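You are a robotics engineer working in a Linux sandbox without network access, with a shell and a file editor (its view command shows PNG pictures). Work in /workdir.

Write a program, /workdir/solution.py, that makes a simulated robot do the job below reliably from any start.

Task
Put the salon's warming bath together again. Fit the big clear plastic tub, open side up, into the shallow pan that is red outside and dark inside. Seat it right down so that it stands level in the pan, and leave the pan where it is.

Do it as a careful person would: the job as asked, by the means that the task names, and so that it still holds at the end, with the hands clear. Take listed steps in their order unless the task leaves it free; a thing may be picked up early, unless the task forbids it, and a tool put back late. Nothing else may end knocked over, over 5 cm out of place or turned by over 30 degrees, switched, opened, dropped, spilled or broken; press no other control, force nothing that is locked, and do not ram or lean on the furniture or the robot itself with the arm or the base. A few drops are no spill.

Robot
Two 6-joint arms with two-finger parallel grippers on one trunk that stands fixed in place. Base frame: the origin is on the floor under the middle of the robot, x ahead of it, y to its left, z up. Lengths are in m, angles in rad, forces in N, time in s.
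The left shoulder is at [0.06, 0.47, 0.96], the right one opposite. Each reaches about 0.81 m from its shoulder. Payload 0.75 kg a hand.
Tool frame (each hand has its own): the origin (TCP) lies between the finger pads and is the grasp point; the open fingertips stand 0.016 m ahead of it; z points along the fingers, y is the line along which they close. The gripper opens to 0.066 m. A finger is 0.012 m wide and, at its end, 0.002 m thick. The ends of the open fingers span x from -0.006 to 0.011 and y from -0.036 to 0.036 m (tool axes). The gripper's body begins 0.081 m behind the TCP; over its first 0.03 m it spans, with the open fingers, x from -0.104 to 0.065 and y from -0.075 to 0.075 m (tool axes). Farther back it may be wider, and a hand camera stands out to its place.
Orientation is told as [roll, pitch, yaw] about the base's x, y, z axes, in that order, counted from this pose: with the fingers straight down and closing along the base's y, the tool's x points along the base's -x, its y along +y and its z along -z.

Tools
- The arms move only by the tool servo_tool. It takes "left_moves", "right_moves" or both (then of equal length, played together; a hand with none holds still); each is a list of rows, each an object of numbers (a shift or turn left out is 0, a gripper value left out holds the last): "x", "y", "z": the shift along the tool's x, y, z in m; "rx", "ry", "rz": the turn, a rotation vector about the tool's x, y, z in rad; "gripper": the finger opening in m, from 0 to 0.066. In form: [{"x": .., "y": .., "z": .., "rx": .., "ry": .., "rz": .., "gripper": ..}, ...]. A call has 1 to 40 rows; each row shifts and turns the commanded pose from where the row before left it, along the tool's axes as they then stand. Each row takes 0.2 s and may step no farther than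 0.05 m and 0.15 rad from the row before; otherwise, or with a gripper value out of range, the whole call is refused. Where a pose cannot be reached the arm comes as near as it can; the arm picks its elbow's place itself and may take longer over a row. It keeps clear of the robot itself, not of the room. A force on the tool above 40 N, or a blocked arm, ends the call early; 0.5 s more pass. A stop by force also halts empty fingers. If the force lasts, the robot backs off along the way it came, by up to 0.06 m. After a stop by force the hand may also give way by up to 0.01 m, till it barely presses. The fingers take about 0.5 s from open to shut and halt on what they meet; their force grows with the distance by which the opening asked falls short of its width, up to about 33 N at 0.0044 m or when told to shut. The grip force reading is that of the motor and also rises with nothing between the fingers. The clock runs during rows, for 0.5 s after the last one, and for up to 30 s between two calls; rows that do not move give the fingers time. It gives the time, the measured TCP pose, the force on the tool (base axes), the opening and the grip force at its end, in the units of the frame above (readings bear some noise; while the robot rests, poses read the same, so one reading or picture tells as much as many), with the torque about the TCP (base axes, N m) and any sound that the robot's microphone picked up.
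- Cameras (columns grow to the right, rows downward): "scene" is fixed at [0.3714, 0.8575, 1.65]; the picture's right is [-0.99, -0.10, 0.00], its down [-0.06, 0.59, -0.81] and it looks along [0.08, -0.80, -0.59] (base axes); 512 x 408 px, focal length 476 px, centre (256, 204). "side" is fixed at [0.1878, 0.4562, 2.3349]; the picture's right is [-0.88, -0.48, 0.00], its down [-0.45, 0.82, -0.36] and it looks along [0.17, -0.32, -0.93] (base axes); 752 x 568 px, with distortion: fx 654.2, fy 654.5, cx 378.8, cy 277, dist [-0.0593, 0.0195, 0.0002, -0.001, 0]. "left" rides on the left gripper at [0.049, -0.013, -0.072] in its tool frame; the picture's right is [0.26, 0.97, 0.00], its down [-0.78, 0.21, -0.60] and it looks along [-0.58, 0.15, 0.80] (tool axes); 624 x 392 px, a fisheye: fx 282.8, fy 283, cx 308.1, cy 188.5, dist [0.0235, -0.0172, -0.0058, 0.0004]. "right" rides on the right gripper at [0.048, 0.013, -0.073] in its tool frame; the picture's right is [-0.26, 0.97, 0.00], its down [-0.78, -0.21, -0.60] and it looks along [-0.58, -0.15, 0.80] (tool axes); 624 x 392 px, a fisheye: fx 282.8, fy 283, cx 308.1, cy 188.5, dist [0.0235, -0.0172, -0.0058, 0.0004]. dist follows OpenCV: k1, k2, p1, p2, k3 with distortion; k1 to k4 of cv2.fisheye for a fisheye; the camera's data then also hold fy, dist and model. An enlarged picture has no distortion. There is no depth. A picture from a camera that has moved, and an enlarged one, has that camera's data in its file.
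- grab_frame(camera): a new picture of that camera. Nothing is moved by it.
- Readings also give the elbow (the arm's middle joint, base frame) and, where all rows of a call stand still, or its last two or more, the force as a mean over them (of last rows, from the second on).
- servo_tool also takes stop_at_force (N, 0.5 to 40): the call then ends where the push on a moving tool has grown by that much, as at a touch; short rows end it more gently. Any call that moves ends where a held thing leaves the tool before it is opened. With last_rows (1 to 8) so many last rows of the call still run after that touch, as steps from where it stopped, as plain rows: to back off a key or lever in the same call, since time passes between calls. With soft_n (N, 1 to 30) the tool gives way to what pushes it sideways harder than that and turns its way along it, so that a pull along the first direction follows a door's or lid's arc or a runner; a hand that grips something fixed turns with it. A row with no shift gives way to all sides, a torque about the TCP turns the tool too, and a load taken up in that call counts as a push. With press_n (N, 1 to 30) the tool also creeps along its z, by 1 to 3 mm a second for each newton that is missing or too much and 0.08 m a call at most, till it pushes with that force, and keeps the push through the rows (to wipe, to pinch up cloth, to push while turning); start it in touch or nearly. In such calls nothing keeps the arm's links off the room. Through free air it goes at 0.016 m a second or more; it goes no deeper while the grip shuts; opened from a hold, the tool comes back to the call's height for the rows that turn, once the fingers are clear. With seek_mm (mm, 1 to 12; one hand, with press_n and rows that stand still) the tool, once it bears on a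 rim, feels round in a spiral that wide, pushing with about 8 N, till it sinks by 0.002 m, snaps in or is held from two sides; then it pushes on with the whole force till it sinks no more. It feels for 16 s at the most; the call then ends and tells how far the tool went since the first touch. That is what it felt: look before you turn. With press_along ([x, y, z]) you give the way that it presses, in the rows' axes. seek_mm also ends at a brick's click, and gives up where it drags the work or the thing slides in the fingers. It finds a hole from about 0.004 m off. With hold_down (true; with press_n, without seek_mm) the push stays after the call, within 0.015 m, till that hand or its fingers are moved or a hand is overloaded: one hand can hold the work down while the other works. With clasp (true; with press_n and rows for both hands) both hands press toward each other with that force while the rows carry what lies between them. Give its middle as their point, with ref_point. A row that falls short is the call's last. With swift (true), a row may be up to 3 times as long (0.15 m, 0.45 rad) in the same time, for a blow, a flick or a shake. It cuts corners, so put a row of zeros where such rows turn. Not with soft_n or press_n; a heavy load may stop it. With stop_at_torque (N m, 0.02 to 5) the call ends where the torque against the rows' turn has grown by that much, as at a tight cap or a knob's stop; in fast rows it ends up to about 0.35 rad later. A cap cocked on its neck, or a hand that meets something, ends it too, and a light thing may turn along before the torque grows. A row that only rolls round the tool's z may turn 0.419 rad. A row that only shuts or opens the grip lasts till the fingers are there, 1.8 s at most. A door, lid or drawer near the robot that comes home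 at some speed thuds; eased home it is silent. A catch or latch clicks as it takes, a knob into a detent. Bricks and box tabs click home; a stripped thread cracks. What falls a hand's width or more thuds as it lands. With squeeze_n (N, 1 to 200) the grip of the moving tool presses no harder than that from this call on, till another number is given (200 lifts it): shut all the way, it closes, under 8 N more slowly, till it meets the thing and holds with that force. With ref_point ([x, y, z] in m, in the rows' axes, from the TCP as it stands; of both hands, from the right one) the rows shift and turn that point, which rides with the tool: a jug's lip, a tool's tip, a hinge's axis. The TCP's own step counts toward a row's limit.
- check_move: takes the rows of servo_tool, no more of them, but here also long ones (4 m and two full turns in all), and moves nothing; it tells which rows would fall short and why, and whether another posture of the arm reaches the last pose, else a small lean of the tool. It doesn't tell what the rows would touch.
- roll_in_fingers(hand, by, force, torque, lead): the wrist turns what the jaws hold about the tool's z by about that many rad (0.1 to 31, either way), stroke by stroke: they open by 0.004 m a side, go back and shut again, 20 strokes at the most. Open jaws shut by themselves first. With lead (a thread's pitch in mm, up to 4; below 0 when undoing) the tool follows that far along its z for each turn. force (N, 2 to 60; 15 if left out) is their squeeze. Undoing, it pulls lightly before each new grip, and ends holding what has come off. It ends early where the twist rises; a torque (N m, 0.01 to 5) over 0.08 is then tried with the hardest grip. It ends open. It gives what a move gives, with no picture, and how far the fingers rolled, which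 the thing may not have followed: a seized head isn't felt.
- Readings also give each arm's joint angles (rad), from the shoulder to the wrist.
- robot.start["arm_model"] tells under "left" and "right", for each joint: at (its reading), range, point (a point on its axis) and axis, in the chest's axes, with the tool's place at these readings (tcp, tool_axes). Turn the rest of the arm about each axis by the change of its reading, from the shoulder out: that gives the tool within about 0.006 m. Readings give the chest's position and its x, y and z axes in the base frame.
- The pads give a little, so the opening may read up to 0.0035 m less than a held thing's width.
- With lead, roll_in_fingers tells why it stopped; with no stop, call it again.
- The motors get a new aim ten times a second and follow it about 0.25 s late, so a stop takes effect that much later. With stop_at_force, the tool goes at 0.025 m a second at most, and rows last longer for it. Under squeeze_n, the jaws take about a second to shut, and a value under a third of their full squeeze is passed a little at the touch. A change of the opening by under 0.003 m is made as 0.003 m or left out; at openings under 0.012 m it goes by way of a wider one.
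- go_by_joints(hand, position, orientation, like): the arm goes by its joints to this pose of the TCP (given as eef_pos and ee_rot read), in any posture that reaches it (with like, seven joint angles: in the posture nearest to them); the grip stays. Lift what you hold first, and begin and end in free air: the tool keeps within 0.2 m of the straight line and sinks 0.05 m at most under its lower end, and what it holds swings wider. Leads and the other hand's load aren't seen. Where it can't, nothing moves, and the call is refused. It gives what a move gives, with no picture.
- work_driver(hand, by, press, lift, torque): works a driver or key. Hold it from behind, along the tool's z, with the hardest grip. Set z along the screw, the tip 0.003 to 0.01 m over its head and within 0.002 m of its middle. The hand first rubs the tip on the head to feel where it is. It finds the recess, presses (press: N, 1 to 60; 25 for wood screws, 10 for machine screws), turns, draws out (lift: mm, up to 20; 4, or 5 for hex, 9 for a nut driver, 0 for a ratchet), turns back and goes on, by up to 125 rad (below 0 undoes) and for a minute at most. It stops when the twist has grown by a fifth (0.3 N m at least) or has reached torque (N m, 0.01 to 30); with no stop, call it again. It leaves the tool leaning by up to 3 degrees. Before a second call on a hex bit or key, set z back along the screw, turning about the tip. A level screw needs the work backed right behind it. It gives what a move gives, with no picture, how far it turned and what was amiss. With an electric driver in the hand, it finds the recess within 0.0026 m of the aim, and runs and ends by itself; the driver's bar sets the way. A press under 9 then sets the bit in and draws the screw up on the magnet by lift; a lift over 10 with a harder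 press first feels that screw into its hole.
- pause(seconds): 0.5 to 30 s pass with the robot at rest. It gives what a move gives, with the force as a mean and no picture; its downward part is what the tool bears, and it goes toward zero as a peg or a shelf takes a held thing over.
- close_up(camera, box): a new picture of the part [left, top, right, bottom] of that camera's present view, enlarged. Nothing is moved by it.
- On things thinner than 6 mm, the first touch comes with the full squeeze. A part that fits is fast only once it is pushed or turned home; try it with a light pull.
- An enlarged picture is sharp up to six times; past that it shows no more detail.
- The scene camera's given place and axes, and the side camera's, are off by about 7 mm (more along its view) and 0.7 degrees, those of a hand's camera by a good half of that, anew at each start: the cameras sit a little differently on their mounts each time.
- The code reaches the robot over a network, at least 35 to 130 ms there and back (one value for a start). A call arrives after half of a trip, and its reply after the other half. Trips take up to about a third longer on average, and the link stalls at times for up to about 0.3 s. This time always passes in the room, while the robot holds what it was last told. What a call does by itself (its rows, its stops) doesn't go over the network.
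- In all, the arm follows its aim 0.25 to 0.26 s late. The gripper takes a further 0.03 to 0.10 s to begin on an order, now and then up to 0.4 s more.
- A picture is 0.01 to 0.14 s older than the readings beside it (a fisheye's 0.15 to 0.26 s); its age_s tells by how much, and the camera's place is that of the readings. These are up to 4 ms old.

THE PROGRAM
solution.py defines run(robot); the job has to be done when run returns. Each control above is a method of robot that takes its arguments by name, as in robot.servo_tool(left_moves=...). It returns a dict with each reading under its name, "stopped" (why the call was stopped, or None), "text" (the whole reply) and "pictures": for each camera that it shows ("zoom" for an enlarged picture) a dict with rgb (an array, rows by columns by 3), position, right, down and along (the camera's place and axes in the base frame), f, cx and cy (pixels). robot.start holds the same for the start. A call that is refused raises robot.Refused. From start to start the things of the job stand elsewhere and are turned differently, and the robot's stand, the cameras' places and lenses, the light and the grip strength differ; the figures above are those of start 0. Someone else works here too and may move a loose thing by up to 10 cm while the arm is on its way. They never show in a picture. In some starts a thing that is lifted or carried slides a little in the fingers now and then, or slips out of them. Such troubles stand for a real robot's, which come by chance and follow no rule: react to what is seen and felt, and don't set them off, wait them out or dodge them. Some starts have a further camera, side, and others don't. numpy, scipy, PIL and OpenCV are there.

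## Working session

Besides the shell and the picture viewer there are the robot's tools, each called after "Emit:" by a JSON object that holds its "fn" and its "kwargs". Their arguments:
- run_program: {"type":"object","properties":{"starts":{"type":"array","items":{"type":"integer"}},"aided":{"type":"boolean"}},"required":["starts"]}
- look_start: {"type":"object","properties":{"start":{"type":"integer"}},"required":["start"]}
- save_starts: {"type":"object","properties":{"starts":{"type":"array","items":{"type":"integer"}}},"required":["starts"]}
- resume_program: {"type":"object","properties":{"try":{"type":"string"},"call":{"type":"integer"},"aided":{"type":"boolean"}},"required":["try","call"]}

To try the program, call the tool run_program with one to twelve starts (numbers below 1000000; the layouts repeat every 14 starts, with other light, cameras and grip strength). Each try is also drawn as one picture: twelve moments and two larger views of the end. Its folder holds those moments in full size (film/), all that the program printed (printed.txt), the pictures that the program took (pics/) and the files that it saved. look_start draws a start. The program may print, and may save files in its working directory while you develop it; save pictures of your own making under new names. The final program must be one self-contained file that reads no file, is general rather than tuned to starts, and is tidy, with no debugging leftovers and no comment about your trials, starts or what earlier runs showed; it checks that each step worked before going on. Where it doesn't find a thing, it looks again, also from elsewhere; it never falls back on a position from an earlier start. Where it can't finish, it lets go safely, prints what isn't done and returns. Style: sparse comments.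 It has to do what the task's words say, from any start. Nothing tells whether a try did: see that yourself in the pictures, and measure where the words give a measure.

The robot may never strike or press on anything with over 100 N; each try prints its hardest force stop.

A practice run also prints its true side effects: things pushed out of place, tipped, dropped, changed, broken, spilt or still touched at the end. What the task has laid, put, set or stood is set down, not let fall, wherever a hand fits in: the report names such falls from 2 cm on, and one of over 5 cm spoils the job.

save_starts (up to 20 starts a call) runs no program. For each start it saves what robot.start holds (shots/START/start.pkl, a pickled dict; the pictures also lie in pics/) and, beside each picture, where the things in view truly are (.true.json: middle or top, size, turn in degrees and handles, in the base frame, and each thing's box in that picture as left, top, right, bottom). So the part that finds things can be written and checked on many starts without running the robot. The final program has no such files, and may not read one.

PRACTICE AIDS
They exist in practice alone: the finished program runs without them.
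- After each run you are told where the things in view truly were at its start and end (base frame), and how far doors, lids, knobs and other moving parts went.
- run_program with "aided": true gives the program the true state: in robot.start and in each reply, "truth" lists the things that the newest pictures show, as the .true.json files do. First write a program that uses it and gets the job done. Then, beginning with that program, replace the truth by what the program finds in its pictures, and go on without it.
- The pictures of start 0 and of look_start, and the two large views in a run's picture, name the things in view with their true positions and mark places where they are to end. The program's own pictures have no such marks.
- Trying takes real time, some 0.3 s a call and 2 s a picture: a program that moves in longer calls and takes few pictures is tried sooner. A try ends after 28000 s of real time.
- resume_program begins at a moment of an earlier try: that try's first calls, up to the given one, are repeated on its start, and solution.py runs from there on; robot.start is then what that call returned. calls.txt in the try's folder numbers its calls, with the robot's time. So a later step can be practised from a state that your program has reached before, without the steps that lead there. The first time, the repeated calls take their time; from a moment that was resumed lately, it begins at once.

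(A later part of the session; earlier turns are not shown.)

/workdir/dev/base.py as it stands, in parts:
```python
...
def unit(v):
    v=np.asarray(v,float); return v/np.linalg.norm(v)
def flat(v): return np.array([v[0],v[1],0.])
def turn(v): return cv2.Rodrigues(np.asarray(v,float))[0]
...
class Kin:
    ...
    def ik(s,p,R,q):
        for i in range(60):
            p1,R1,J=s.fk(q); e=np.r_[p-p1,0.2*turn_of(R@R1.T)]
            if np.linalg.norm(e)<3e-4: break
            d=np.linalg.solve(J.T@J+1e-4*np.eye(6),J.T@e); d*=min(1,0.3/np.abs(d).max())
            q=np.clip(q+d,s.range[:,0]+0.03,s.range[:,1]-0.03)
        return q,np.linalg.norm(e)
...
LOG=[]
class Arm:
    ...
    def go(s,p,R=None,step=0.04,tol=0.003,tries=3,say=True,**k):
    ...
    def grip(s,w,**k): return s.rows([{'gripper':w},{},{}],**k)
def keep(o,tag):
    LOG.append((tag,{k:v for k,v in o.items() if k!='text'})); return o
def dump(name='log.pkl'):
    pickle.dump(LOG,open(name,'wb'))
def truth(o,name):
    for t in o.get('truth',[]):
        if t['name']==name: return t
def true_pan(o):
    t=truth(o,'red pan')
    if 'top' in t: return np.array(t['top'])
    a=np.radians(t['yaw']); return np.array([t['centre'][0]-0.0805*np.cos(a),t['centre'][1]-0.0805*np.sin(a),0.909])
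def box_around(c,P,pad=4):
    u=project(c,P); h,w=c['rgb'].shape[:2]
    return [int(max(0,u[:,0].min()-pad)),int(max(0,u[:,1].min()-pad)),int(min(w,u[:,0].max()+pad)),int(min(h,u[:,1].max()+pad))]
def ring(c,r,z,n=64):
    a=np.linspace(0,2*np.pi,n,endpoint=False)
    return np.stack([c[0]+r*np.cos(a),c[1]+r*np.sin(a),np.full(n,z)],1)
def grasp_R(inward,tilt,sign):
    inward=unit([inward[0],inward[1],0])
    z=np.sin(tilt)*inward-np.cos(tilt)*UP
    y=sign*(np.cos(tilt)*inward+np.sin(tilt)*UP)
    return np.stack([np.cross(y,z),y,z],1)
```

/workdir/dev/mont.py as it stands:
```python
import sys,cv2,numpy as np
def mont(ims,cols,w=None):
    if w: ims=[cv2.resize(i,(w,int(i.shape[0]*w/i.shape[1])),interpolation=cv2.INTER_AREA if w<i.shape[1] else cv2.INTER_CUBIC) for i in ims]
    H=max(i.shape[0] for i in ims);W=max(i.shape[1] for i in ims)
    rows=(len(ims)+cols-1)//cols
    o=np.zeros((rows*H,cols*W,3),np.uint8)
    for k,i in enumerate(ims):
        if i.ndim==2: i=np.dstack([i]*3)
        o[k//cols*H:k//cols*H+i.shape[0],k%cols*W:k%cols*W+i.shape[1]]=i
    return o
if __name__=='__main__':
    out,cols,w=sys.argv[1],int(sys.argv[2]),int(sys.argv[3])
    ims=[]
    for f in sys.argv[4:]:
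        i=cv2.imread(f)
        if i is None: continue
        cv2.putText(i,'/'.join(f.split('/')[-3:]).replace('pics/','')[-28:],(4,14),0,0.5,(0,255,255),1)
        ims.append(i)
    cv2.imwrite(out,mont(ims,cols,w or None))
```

View /workdir/view/a.png

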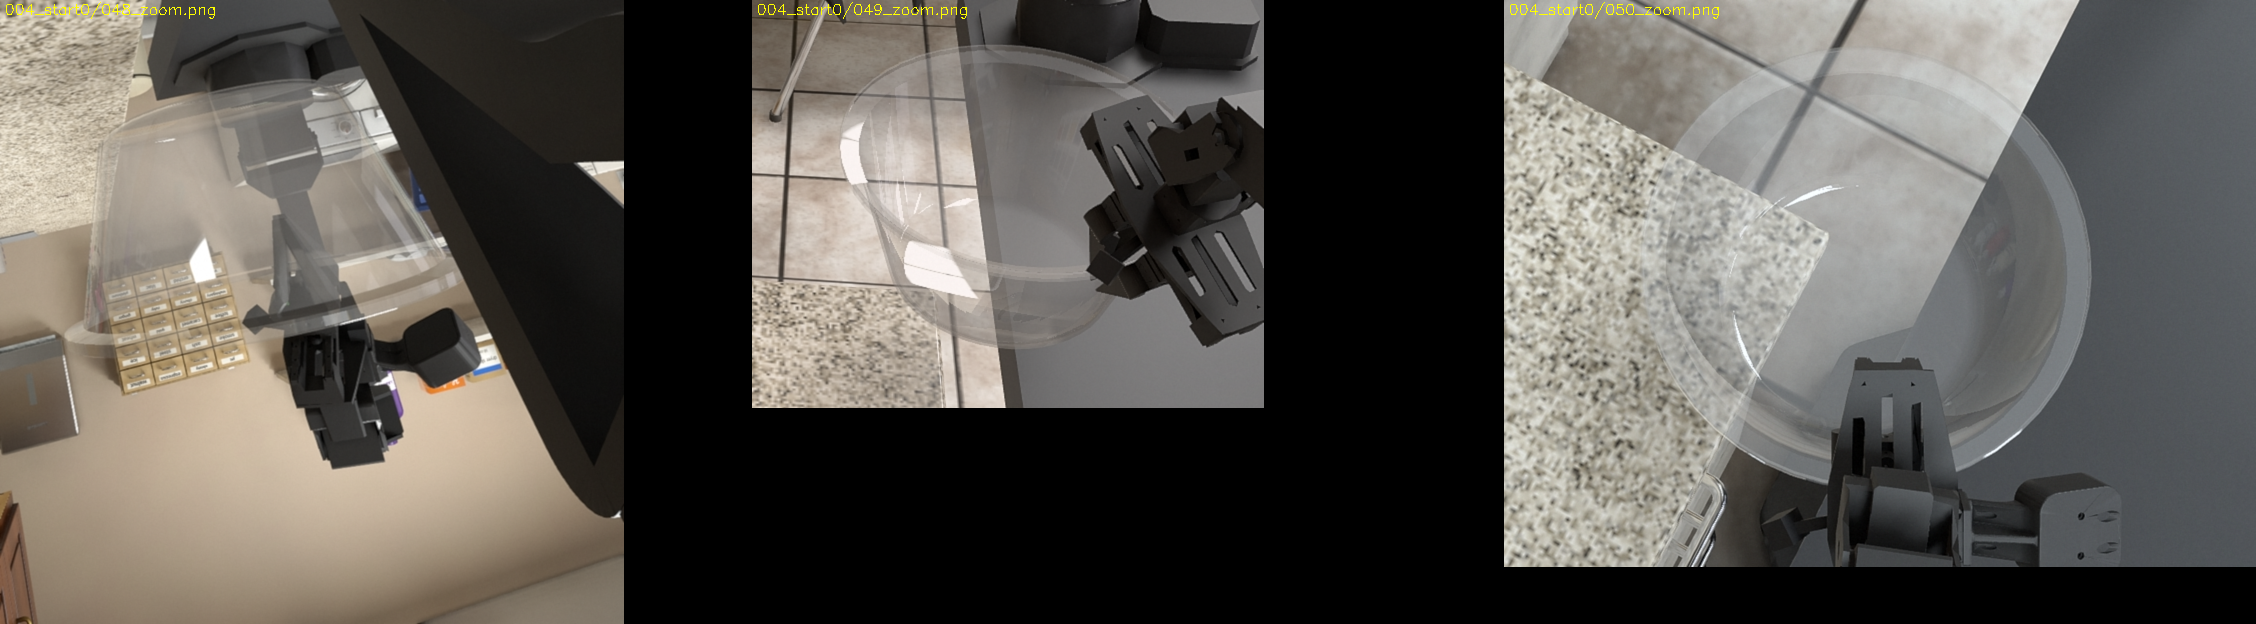

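```bash
cd /workdir; cat >> dev/base.py <<'E'
CAM_IN_TOOL={'left':(np.array([0.049,-0.013,-0.072]),unit([-0.58,0.15,0.80])),'right':(np.array([0.048,0.013,-0.073]),unit([-0.58,-0.15,0.80]))}
def look_R(d,off=np.radians(27)):
    # tool frame whose camera sees direction d between the fingertips
    d=unit(d); y=unit(np.cross(UP,d)); u=np.cross(d,y)
    z=np.cos(off)*d-np.sin(off)*u
    return np.stack([np.cross(y,z),y,z],1)
E
cat > dev/e3.py <<'E'
OFFS=[(0,0),(0.006,0),(0,0.012),(-0.012,0),(0.018,0)]
def run(robot):
    s=robot.start; keep(s,'start')
    L=Arm(robot,'left'); Rr=Arm(robot,'right')
    pan=true_pan(s); T=np.radians(25); D=0.028
    def tt(tag,A=None,o=None):
        o=o or robot.grab_frame(camera='scene'); t=truth(o,'clear plastic tub'); c=np.array(t['centre'])
        msg=f"   {tag}: {c} tilt {t['tilt']} yaw {t['yaw']} z {t['foot_top_z']}"
        if truth(o,'red pan'): msg+=f" pan {true_pan(o)} rel {((c-true_pan(o))*1000).round(0)}"
        if A: msg+=f" inhand {(A.R.T@(c-A.p)*1000).round(0)} open {A.open} handtilt {np.degrees(np.arccos(-A.R[2,2])):.1f}"
        print(msg); return c
    def pick(A,tub,tag):
        inward=unit(flat(tub-A.k.shoulder)); R=grasp_R(inward,T,A.sign)
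        g=tub-inward*0.117; g[2]=tub[2]+0.062; g=g+D*R[:,2]
        A.go(g-(D+0.09)*R[:,2],R,say=False); keep(robot.grab_frame(camera=A.n),tag+'pre0')
        A.go(g-(D+0.04)*R[:,2],R,say=False); keep(robot.grab_frame(camera=A.n),tag+'pre')
        A.go(g,R,step=0.015); A.grip(0); tt('shut',A)
        return g,R
    def views(tag,cams):
        P=np.vstack([ring(pan,.16,1.1),ring(pan,.14,.905)])
        for cam in cams:
            c=keep(robot.grab_frame(camera=cam),tag+'_'+cam+'_full')['pictures'][cam] if cam in('left','right') else s['pictures'][cam]
            if cam!='right': keep(robot.close_up(camera=cam,box=box_around(c,P)),tag+'_'+cam)
    try:
        tub=tt('start')
        Rr.go([0.28,-0.42,1.15],tries=1,say=False)
        g,R=pick(L,tub,'L')
        L.go(g+[0,0,0.025],R,step=0.01,say=False); c=tt('up',L)
        spot=Rr.k.shoulder+0.70*unit(flat(np.array([0.33,0.18,0])-Rr.k.shoulder)); spot[2]=0.966
        inward=unit(flat(spot-L.k.shoulder)); R=grasp_R(inward,T,1); g=spot-inward*0.117; g[2]=1.028; g=g+D*R[:,2]
        L.go(g+[0,0,0.025],R,step=0.02,say=False); L.go(g,R,step=0.005,tries=2,say=False); L.grip(0.066); tub=tt('set',L)
        L.go(g-(D+0.09)*R[:,2],R,step=0.02,tries=1,say=False)
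        eye=np.array([0.36,0.40,1.27]); Rv=look_R(pan+[0,0,0.07]-eye)
        L.go(eye-Rv@CAM_IN_TOOL['left'][0],Rv)
        views('bg',['scene','side','left'])
        tub=tt('before')
        g,R=pick(Rr,tub,'R')
        Rr.go(g+[0,0,0.03],R,step=0.01,say=False); c=tt('up',Rr); held=Rr.R.T@(c-Rr.p)
        keep(robot.grab_frame(camera='right'),'Rup')
        inward=unit(flat(pan-Rr.k.shoulder)); R=grasp_R(inward,T,-1); side=np.cross(UP,inward)
        seat=np.array([pan[0],pan[1],0.9705])
        Rr.go(seat-inward*0.2+[0,0,0.09]-R@held,R,step=0.03)
        Rr.go(seat-inward*0.05+[0,0,0.07]-R@held,R,step=0.02)
        c=tt('hover',Rr); held=Rr.R.T@(c-Rr.p)
        views('hover',['scene','side','left','right'])
        for k,(a,b) in enumerate(OFFS):
            print('== off',a,b)
            pan=true_pan(robot.grab_frame(camera='scene')); seat=np.array([pan[0],pan[1],0.9705])
            aim=seat+a*inward+b*side
            Rr.go(aim+[0,0,0.03]-R@held,R,step=0.01,tol=0.0015); c=tt('low',Rr); held=Rr.R.T@(c-Rr.p)
            if k==0: views('low',['scene','side','left','right'])
            Rr.go(aim+[0,0,-0.002]-R@held,R,step=0.005,tol=0.0015,tries=2); tt('down',Rr)
            Rr.grip(0.04); tub=tt('open',Rr)
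            if k==0 or k==len(OFFS)-1:
                Rr.go(Rr.p-0.08*R[:,2],R,step=0.02,tries=1); tub=tt('away'); views('end%d'%k,['scene','side','left','right'])
            if k<len(OFFS)-1:
                g=tub-inward*0.117; g[2]=tub[2]+0.062; g=g+D*R[:,2]
                Rr.go(g,R,step=0.015,say=False); Rr.grip(0); Rr.go(g+[0,0,0.03],R,step=0.01,say=False); c=tt('up',Rr); held=Rr.R.T@(c-Rr.p)
    finally: dump()
E
cat dev/base.py dev/e3.py > solution.py
```

```text
(no output)
```

Emit:
{"fn": "run_program", "kwargs": {"starts": [7], "aided": true}}

```text
start 7: the program ran to its end; ended at 129 s after 140 calls; force stops 0; side effects: none; picture: runs/005_start7/film.png
truly, at the start (base frame, m): clear plastic tub middle [0.37, 0.327, 0.966], turned -101.0 degrees; red pan top [0.725, -0.16, 0.909], turned -92.0 degrees; blonde wig middle [0.673, 0.299, 1.031], turned -105.0 degrees
truly, at the end (base frame, m): clear plastic tub middle [0.731, -0.157, 0.97], turned -170.0 degrees; red pan top [0.725, -0.16, 0.909], turned -92.0 degrees; red pan middle [0.722, -0.238, 0.944], turned -92.0 degrees; sea kelp wash flip cap middle [0.904, -0.208, 1.117], turned to -0.0 degrees (shut 0.0, open 130.0); sea kelp wash bottle middle [0.905, -0.208, 1.008], turned -75.0 degrees; scalp brush middle [0.7, 0.03, 0.934], turned -90.0 degrees; blonde wig middle [0.673, 0.299, 1.031], turned -105.0 degrees; white cabinet drawer middle [0.736, -0.059, 0.788], slid to 0.0 (shut 0.0, open 0.24); left spray hose middle [0.781, -0.48, 0.807]; black tint brush middle [0.569, 0.575, 0.908], turned -86.0 degrees
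truly, parts that move: top perm drawer slides from 0 (shut) to 352 (open) mm: 0 at the start, 0 to 0 on the way, 0 at the end; sea kelp wash flip cap turns from 0 (shut) to 130 (open) degrees: -0 at the start, -0 to -0 on the way, -0 at the end; white cabinet drawer slides from 0 (shut) to 240 (open) mm: 0 at the start, 0 to 0 on the way, 0 at the end
 0.0053 handtilt 25.1
   open: [ 0.72 -0.15  0.97] tilt 0 yaw -171.0 z [0.909, 1.032] pan [ 0.725 -0.16   0.909] rel [-5. 10. 61.] inhand [ -0. -80.  78.] open 0.0403 handtilt 25.1
   up: [ 0.72  -0.147  0.998] tilt 1 yaw -170.0 z [0.934, 1.061] pan [ 0.725 -0.16   0.909] rel [-5. 13. 89.] inhand [ -2. -79.  82.] open 0.0055 handtilt 25.1
== off -0.012 0
right go [ 0.619 -0.211  1.041] ik 0.2 err [[2.0, 2.0, -25.0], [-0.0, 0.0, -3.0], [-0.0, 0.0, -1.0]] [-0.1  0.2 -0.1] F [13.   6.6 -0.3] q [ 0.44  0.71  0.62  0.    1.38 -1.57] open 0.0055 
   low: [ 0.714 -0.166  1.002] tilt 1 yaw -170.0 z [0.939, 1.065] pan [ 0.725 -0.16   0.909] rel [-11.  -6.  93.] inhand [ -1. -80.  79.] open 0.0055 handtilt 24.8
right go [ 0.618 -0.211  1.007] ik 0.1 err [[0.0, -1.0, 4.0], [0.0, -1.0, 1.0]] [ 0.3 -0.3 -0.2] F [30.9 14.   6.7] q [ 0.43  0.66  0.82  0.    1.22 -1.57] open 0.0055 
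   down: [ 0.715 -0.167  0.971] tilt 0 yaw -171.0 z [0.909, 1.032] pan [ 0.725 -0.16   0.909] rel [-10.  -7.  62.] inhand [  0. -80.  79.] open 0.0055 handtilt 25.4
   open: [ 0.715 -0.167  0.97 ] tilt 0 yaw -171.0 z [0.909, 1.032] pan [ 0.725 -0.16   0.909] rel [-10.  -7.  61.] inhand [  0. -79.  80.] open 0.0405 handtilt 25.5
   up: [ 0.713 -0.166  0.984] tilt 4 yaw -170.0 z [0.912, 1.055] pan [ 0.725 -0.16   0.909] rel [-12.  -6.  75.] inhand [ -1. -74.  90.] open 0.0062 handtilt 24.7
== off 0.018 0
right go [ 0.647 -0.198  1.05 ] ik 17.2 err [[-15.0, -8.0, -6.0], [-15.0, -8.0, -4.0], [-15.0, -8.0, -4.0]] [ 0.4 -0.5  0. ] F [0.2 0.3 2.4] q [ 0.43  0.88  0.27  0.    1.54 -1.57] open 0.0062 
   low: [ 0.727 -0.159  0.997] tilt 3 yaw -170.0 z [0.927, 1.067] pan [ 0.725 -0.16   0.909] rel [ 2.  1. 88.] inhand [ -2. -74.  90.] open 0.0062 handtilt 25.6
right go [ 0.647 -0.199  1.019] ik 3.9 err [[-10.0, -5.0, 8.0], [-8.0, -4.0, 7.0]] [0.2 0.2 0. ] F [-9.9 -4.5 -2. ] q [ 0.43  0.93  0.25  0.    1.53 -1.57] open 0.0062 
   down: [ 0.735 -0.156  0.976] tilt 4 yaw -170.0 z [0.904, 1.047] pan [ 0.725 -0.16   0.909] rel [10.  4. 67.] inhand [ -2. -76.  91.] open 0.0062 handtilt 24.9
   open: [ 0.731 -0.157  0.97 ] tilt 0 yaw -170.0 z [0.909, 1.032] pan [ 0.725 -0.16   0.909] rel [ 6.  3. 61.] inhand [ -3. -73.  85.] open 0.0403 handtilt 24.4
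right go [ 0.609 -0.217  1.09 ] ik 0.3 err [[2.0, 1.0, -19.0]] [-1.   1.8 -0.1] F [ 2.4  1.5 -7.2] q [ 0.43  0.85  0.22  0.    1.66 -1.57] open 0.0403 
   away: [ 0.731 -0.157  0.97 ] tilt 0 yaw -170.0 z [0.909, 1.032] pan [ 0.725 -0.16   0.909] rel [ 6.  3. 61.]
```

```bash
cd /workdir; head -32 runs/005_start7/printed.txt | sed -e 's/pan \[[^]]*\]//' | cut -c1-190; cat > dev/show.py <<'E'
import sys,pickle,cv2,re; sys.path.insert(0,'dev')
from mont import mont
import numpy as np
L=pickle.load(open(sys.argv[1]+'/log.pkl','rb')); ims=[]
for t,o in L:
    if re.fullmatch(sys.argv[2],t):
        for c,p in o['pictures'].items():
            i=p['rgb'][...,::-1].copy(); cv2.putText(i,t,(4,16),0,0.6,(0,255,255),1); ims.append(i)
cv2.imwrite('view/a.png',mont(ims,int(sys.argv[3]),int(sys.argv[4]) or None))
E
python3 dev/show.py runs/005_start7 '(hover|low|end0)_(scene|left|right_full)' 3 520
```

```text
   start: [0.37  0.327 0.966] tilt 0 yaw -101.0 z [0.905, 1.028]  rel [-355.  487.   57.]
left go [0.275 0.371 1.003] ik 0.2 err [[1.0, 0.0, 0.0]] [-0.   0.2  0.1] F [-0.3  1.5  8.8] q [ 0.43 -0.68  2.41  0.    0.98 -1.57] open 0.066 
   shut: [0.371 0.326 0.967] tilt 0 yaw -101.0 z [0.905, 1.028]  rel [-354.  486.   58.] inhand [-0. 82. 76.] open 0.0066 handtilt 24.7
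   up: [0.371 0.326 0.992] tilt 0 yaw -101.0 z [0.93, 1.055]  rel [-354.  486.   83.] inhand [ 0. 82. 77.] open 0.0066 handtilt 24.9
   set: [0.322 0.168 0.966] tilt 0 yaw -125.0 z [0.905, 1.028]  rel [-403.  328.   57.] inhand [-11.  81.  78.] open 0.066 handtilt 25.0
left go [0.417 0.337 1.246] ik 0.3 err [[-3.0, 1.0, 6.0], [-0.0, 1.0, 6.0], [0.0, 1.0, 0.0]] [-0.2 -0.2  0. ] F [ 3.5 -0.1  8.9] q [ 0.09 -0.13  1.24  0.52  1.56 -0.78] open 0.066 
   before: [0.322 0.168 0.966] tilt 0 yaw -125.0 z [0.905, 1.028]  rel [-403.  328.   57.]
right go [0.282 0.071 1.003] ik 0.1 err [[-0.0, -0.0, -2.0]] [-0.4  0.2  0.1] F [-1.6 -1.9  3.9] q [ 1.18  0.52  1.08  0.    1.12 -1.57] open 0.066 
   shut: [0.326 0.168 0.969] tilt 2 yaw -127.0 z [0.902, 1.035]  rel [-399.  328.   60.] inhand [  5. -83.  72.] open 0.0048 handtilt 25.1
   up: [0.328 0.165 1.003] tilt 1 yaw -128.0 z [0.937, 1.069]  rel [-397.  325.   94.] inhand [  4. -83.  72.] open 0.0048 handtilt 24.8
right go [ 0.446 -0.285  1.091] ik 0.2 err [[2.0, 2.0, -15.0], [-0.0, -2.0, -2.0], [-1.0, -1.0, 0.0]] [-0.1 -0.1  0. ] F [ 3.1  0.2 -8. ] q [ 0.45 -0.05  1.59 -0.01  1.16 -1.56] open 0.0048 
right go [ 0.582 -0.222  1.071] ik 0.0 err [[-3.0, -0.0, 20.0], [1.0, 1.0, 3.0], [1.0, 0.0, 1.0]] [-0.1 -0.3  0.4] F [-8.8 -2.9 -3. ] q [ 0.44  0.52  0.84 -0.    1.34 -1.57] open 0.0048 
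   hover: [ 0.681 -0.182  1.041] tilt 2 yaw -169.0 z [0.974, 1.107]  rel [-44. -22. 132.] inhand [  6. -82.  73.] open 0.0048 handtilt 25.2
== off 0 0
right go [ 0.627 -0.199  1.032] ik 0.2 err [[1.0, -2.0, -4.0], [2.0, 0.0, -8.0], [1.0, 1.0, -18.0]] [-0.4  1.3 -0.4] F [18.4  7.9  0.4] q [ 0.45  0.82  0.5  -0.    1.41 -1.55] open 0.0048 
   low: [ 0.726 -0.16   0.98 ] tilt 1 yaw -170.0 z [0.915, 1.045]  rel [ 1.  0. 71.] inhand [  6. -83.  73.] open 0.0048 handtilt 23.6
right go [ 0.627 -0.199  0.999] ik 0.1 err [[0.0, 0.0, 1.0]] [-0.1  0.1  0. ] F [34.1 17.8  7.9] q [ 0.45  0.75  0.68 -0.    1.28 -1.56] open 0.004 
   down: [ 0.725 -0.16   0.977] tilt 3 yaw -170.0 z [0.905, 1.048]  rel [ 0.  0. 68.] inhand [  7. -86.  65.] open 0.004 handtilt 24.9
   open: [ 0.726 -0.158  0.97 ] tilt 0 yaw -170.0 z [0.909, 1.032]  rel [ 1.  2. 61.] inhand [  5. -83.  76.] open 0.04 handtilt 25.4
right go [ 0.596 -0.213  1.075] ik 0.0 err [[0.0, 0.0, -3.0]] [-0.2 -0.  -0.1] F [ 2.6  0.6 -6.8] q [ 0.45  0.62  0.68 -0.01  1.42 -1.56] open 0.04 
   away: [ 0.726 -0.158  0.97 ] tilt 0 yaw -170.0 z [0.909, 1.032]  rel [ 1.  2. 61.]
   up: [ 0.727 -0.157  1.003] tilt 1 yaw -170.0 z [0.938, 1.067]  rel [ 2.  3. 94.] inhand [ -1. -83.  74.] open 0.0048 handtilt 25.1
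== off 0.006 0
right go [ 0.635 -0.203  1.033] ik 0.2 err [[-0.0, 1.0, 0.0]] [ 0.  -0.1  0. ] F [-20.8  -9.6  -7.2] q [ 0.44  0.87  0.34  0.    1.49 -1.57] open 0.0048 
   low: [ 0.73  -0.157  1.001] tilt 1 yaw -170.0 z [0.936, 1.065]  rel [ 5.  3. 92.] inhand [ -1. -83.  74.] open 0.0048 handtilt 25.1
right go [ 0.635 -0.203  1.001] ik 0.1 err [[2.0, 1.0, 3.0], [2.0, 1.0, 2.0]] [ 0.4 -0.5  0.1] F [25.4 12.1 13.7] q [ 0.43  0.78  0.61  0.    1.3  -1.57] open 0.0048 
   down: [ 0.732 -0.158  0.973] tilt 2 yaw -170.0 z [0.906, 1.04]  rel [ 7.  2. 64.] inhand [  1. -82.  73.] open 0.0048 handtilt 25.6
   open: [ 0.733 -0.157  0.97 ] tilt 0 yaw -170.0 z [0.909, 1.032]  rel [ 8.  3. 61.] inhand [ -1. -85.  74.] open 0.0398 handtilt 25.0
   up: [ 0.734 -0.155  0.989] tilt 0 yaw -170.0 z [0.927, 1.052]  rel [ 9.  5. 80.] inhand [ -2. -82.  80.] open 0.0051 handtilt 24.7
== off 0 0.012
right go [ 0.623 -0.196  1.038] ik 0.2 err [[2.0, 1.0, -20.0], [-1.0, -0.0, 1.0], [-1.0, -0.0, 2.0]] [ 0.2 -0.3 -0.2] F [17.8  8.8  2.3] q [ 0.46  0.77  0.51 -0.01  1.42 -1.55] open 0.0053 
   low: [ 0.718 -0.151  1.005] tilt 1 yaw -170.0 z [0.942, 1.069]  rel [-7.  9. 96.] inhand [ -1. -81.  77.] open 0.0053 handtilt 25.4
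```

View /workdir/view/a.png

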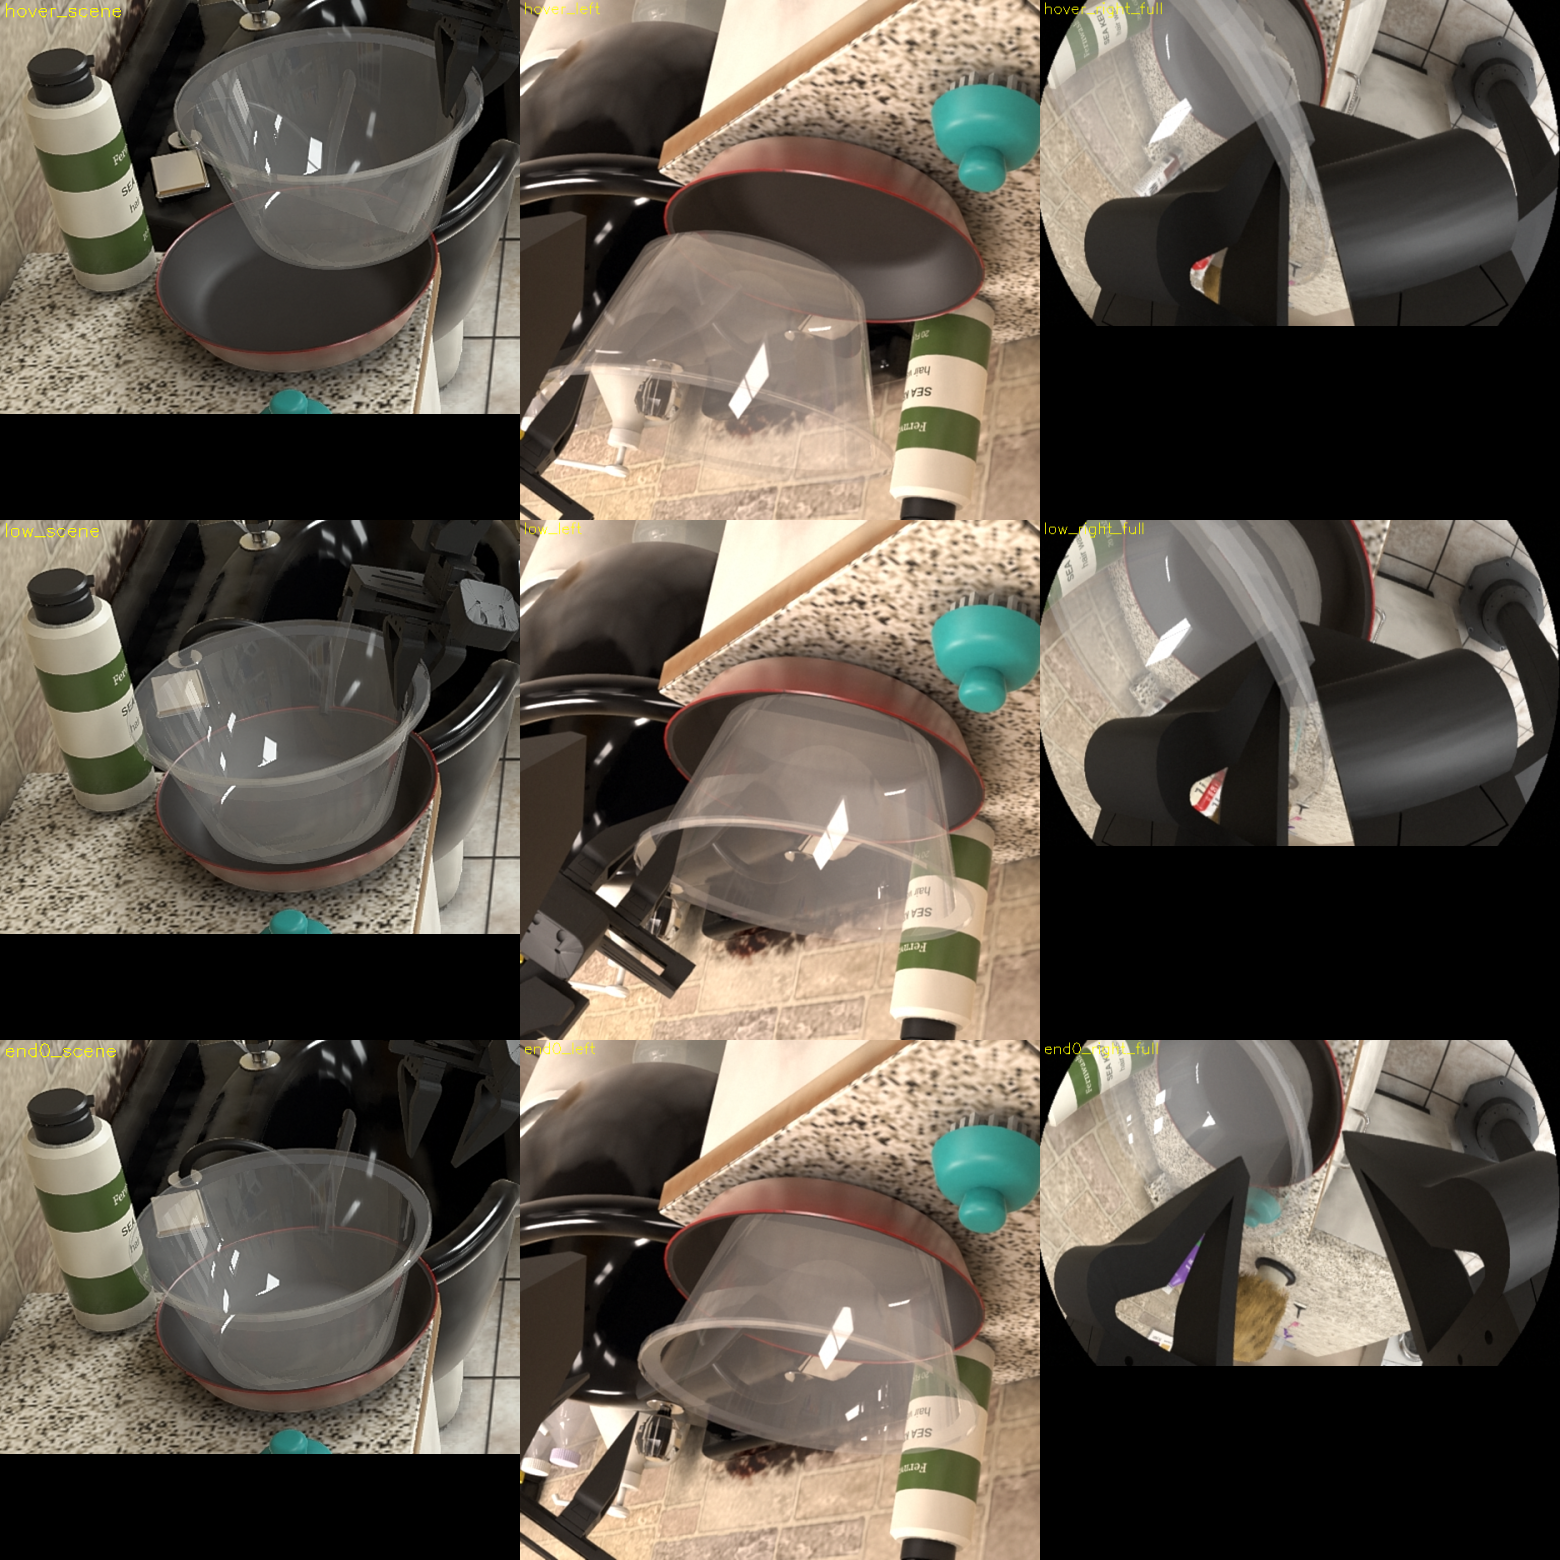

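```bash
cd /workdir; python3 - <<'E'
s=open('dev/e3.py').read()
s=s.replace("OFFS=[(0,0),(0.006,0),(0,0.012),(-0.012,0),(0.018,0)]","")
s=s.replace("    pan=true_pan(s);","""    k0=int(abs(s['pictures']['scene']['position'][0])*1e4)%3
    OFFS=[[(0,0),(0,0.017),(0,0.025)],[(0,0),(0,-0.02),(-0.03,0)],[(0,0),(-0.02,0),(0,-0.032)]][k0]
    pan=true_pan(s);""")
s=s.replace("""    def views(""","""    def pose(A,c,held,inward):
        R=grasp_R(inward,T,A.sign); edge=c-inward*0.075-UP*0.0615
        for e in np.radians(np.arange(0,21,1.)):
            E=turn(np.cross(inward,UP)*e); p=edge+E@(c-R@held-edge)
            q,err=A.k.ik(p+UP*0.012,E@R,A.q)
            if err<1e-3 and q[2]>0.72: break
        print('   lean',np.degrees(e).round())
        return p,E@R
    def views(""")
s=s.replace("Rr.go(seat-inward*0.2+[0,0,0.09]-R@held,R,step=0.03)","Rr.go(*pose(Rr,seat-inward*0.2+[0,0,0.095],held,inward),step=0.03,say=False) if far else Rr.go(*pose(Rr,(seat+c)/2*[1,1,0]+[0,0,1.06],held,unit(flat((seat+c)/2-Rr.k.shoulder))),step=0.03,say=False)")
s=s.replace("Rr.go(seat-inward*0.05+[0,0,0.07]-R@held,R,step=0.02)","Rr.go(*pose(Rr,seat-inward*0.02+[0,0,0.075],held,inward),step=0.02)")
s=s.replace("Rr.go(aim+[0,0,0.03]-R@held,R,","Rr.go(*pose(Rr,aim+[0,0,0.03],held,inward),")
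s=s.replace("Rr.go(aim+[0,0,-0.002]-R@held,R,","Rr.go(*pose(Rr,aim,held,inward),")
s=s.replace("""        g,R=pick(L,tub,'L')
""","""        far=np.linalg.norm(flat(tub-Rr.k.shoulder))>0.6
        if far: relay(tub)
""")
a=s.index("        L.go(g+[0,0,0.025],R,step=0.01,say=False)"); b=s.index("        eye=np.array")
body=s[a:b]; s=s[:a]+s[b:]
s=s.replace("    try:\n","    def relay(tub):\n        g,R=pick(L,tub,'L')\n"+body+"    try:\n")
s=s.replace("eye=np.array([0.36,0.40,1.27]);","eye=np.array([0.36,0.40,1.27] if far else [0.3,0.15,1.3]);")
s=s.replace("Rr.go([0.28,-0.42,1.15],tries=1,say=False)","Rr.go([0.28,-0.42,1.15],tries=1,say=False); keep(robot.grab_frame(camera='scene'),'scene0')")
s=s.replace("if k==0 or k==len(OFFS)-1:","if True:")
s=s.replace("Rr.go(Rr.p-0.08*R[:,2],R,step=0.02,tries=1)","Rr.go(Rr.p-0.1*Rr.R[:,2],step=0.02,tries=1,say=False)")
s=s.replace("Rr.go(g,R,step=0.015,say=False); Rr.grip(0)","Rr.grip(0.066); Rr.go(g,R,step=0.015,say=False); Rr.grip(0)")
s=s.replace("    def tt(tag,A=None,o=None):\n        o=o or robot.grab_frame(camera='scene');","    def tt(tag,A=None,o=None):\n        o=robot.grab_frame(camera='scene')\n        if not truth(o,'clear plastic tub'): o=robot.grab_frame(camera='right')\n        LOG.append(('truth_'+tag,{'truth':o['truth'],'pictures':{}}));")
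s=s.replace("if truth(o,'red pan'): msg+=f\" pan {true_pan(o)} rel","if truth(o,'red pan'): msg+=f\" panmove {((true_pan(o)-true_pan(s))*1000).round(0)[:2]} rel")
s=s.replace("pan=true_pan(robot.grab_frame(camera='scene')); seat","seat")
s=s.replace("        for cam in cams:\n","        for cam in cams:\n            if cam not in s['pictures']: continue\n")
open('dev/e4.py','w').write(s)
E
cat dev/base.py dev/e4.py > solution.py; python3 -m py_compile solution.py
```

```text
(no output)
```

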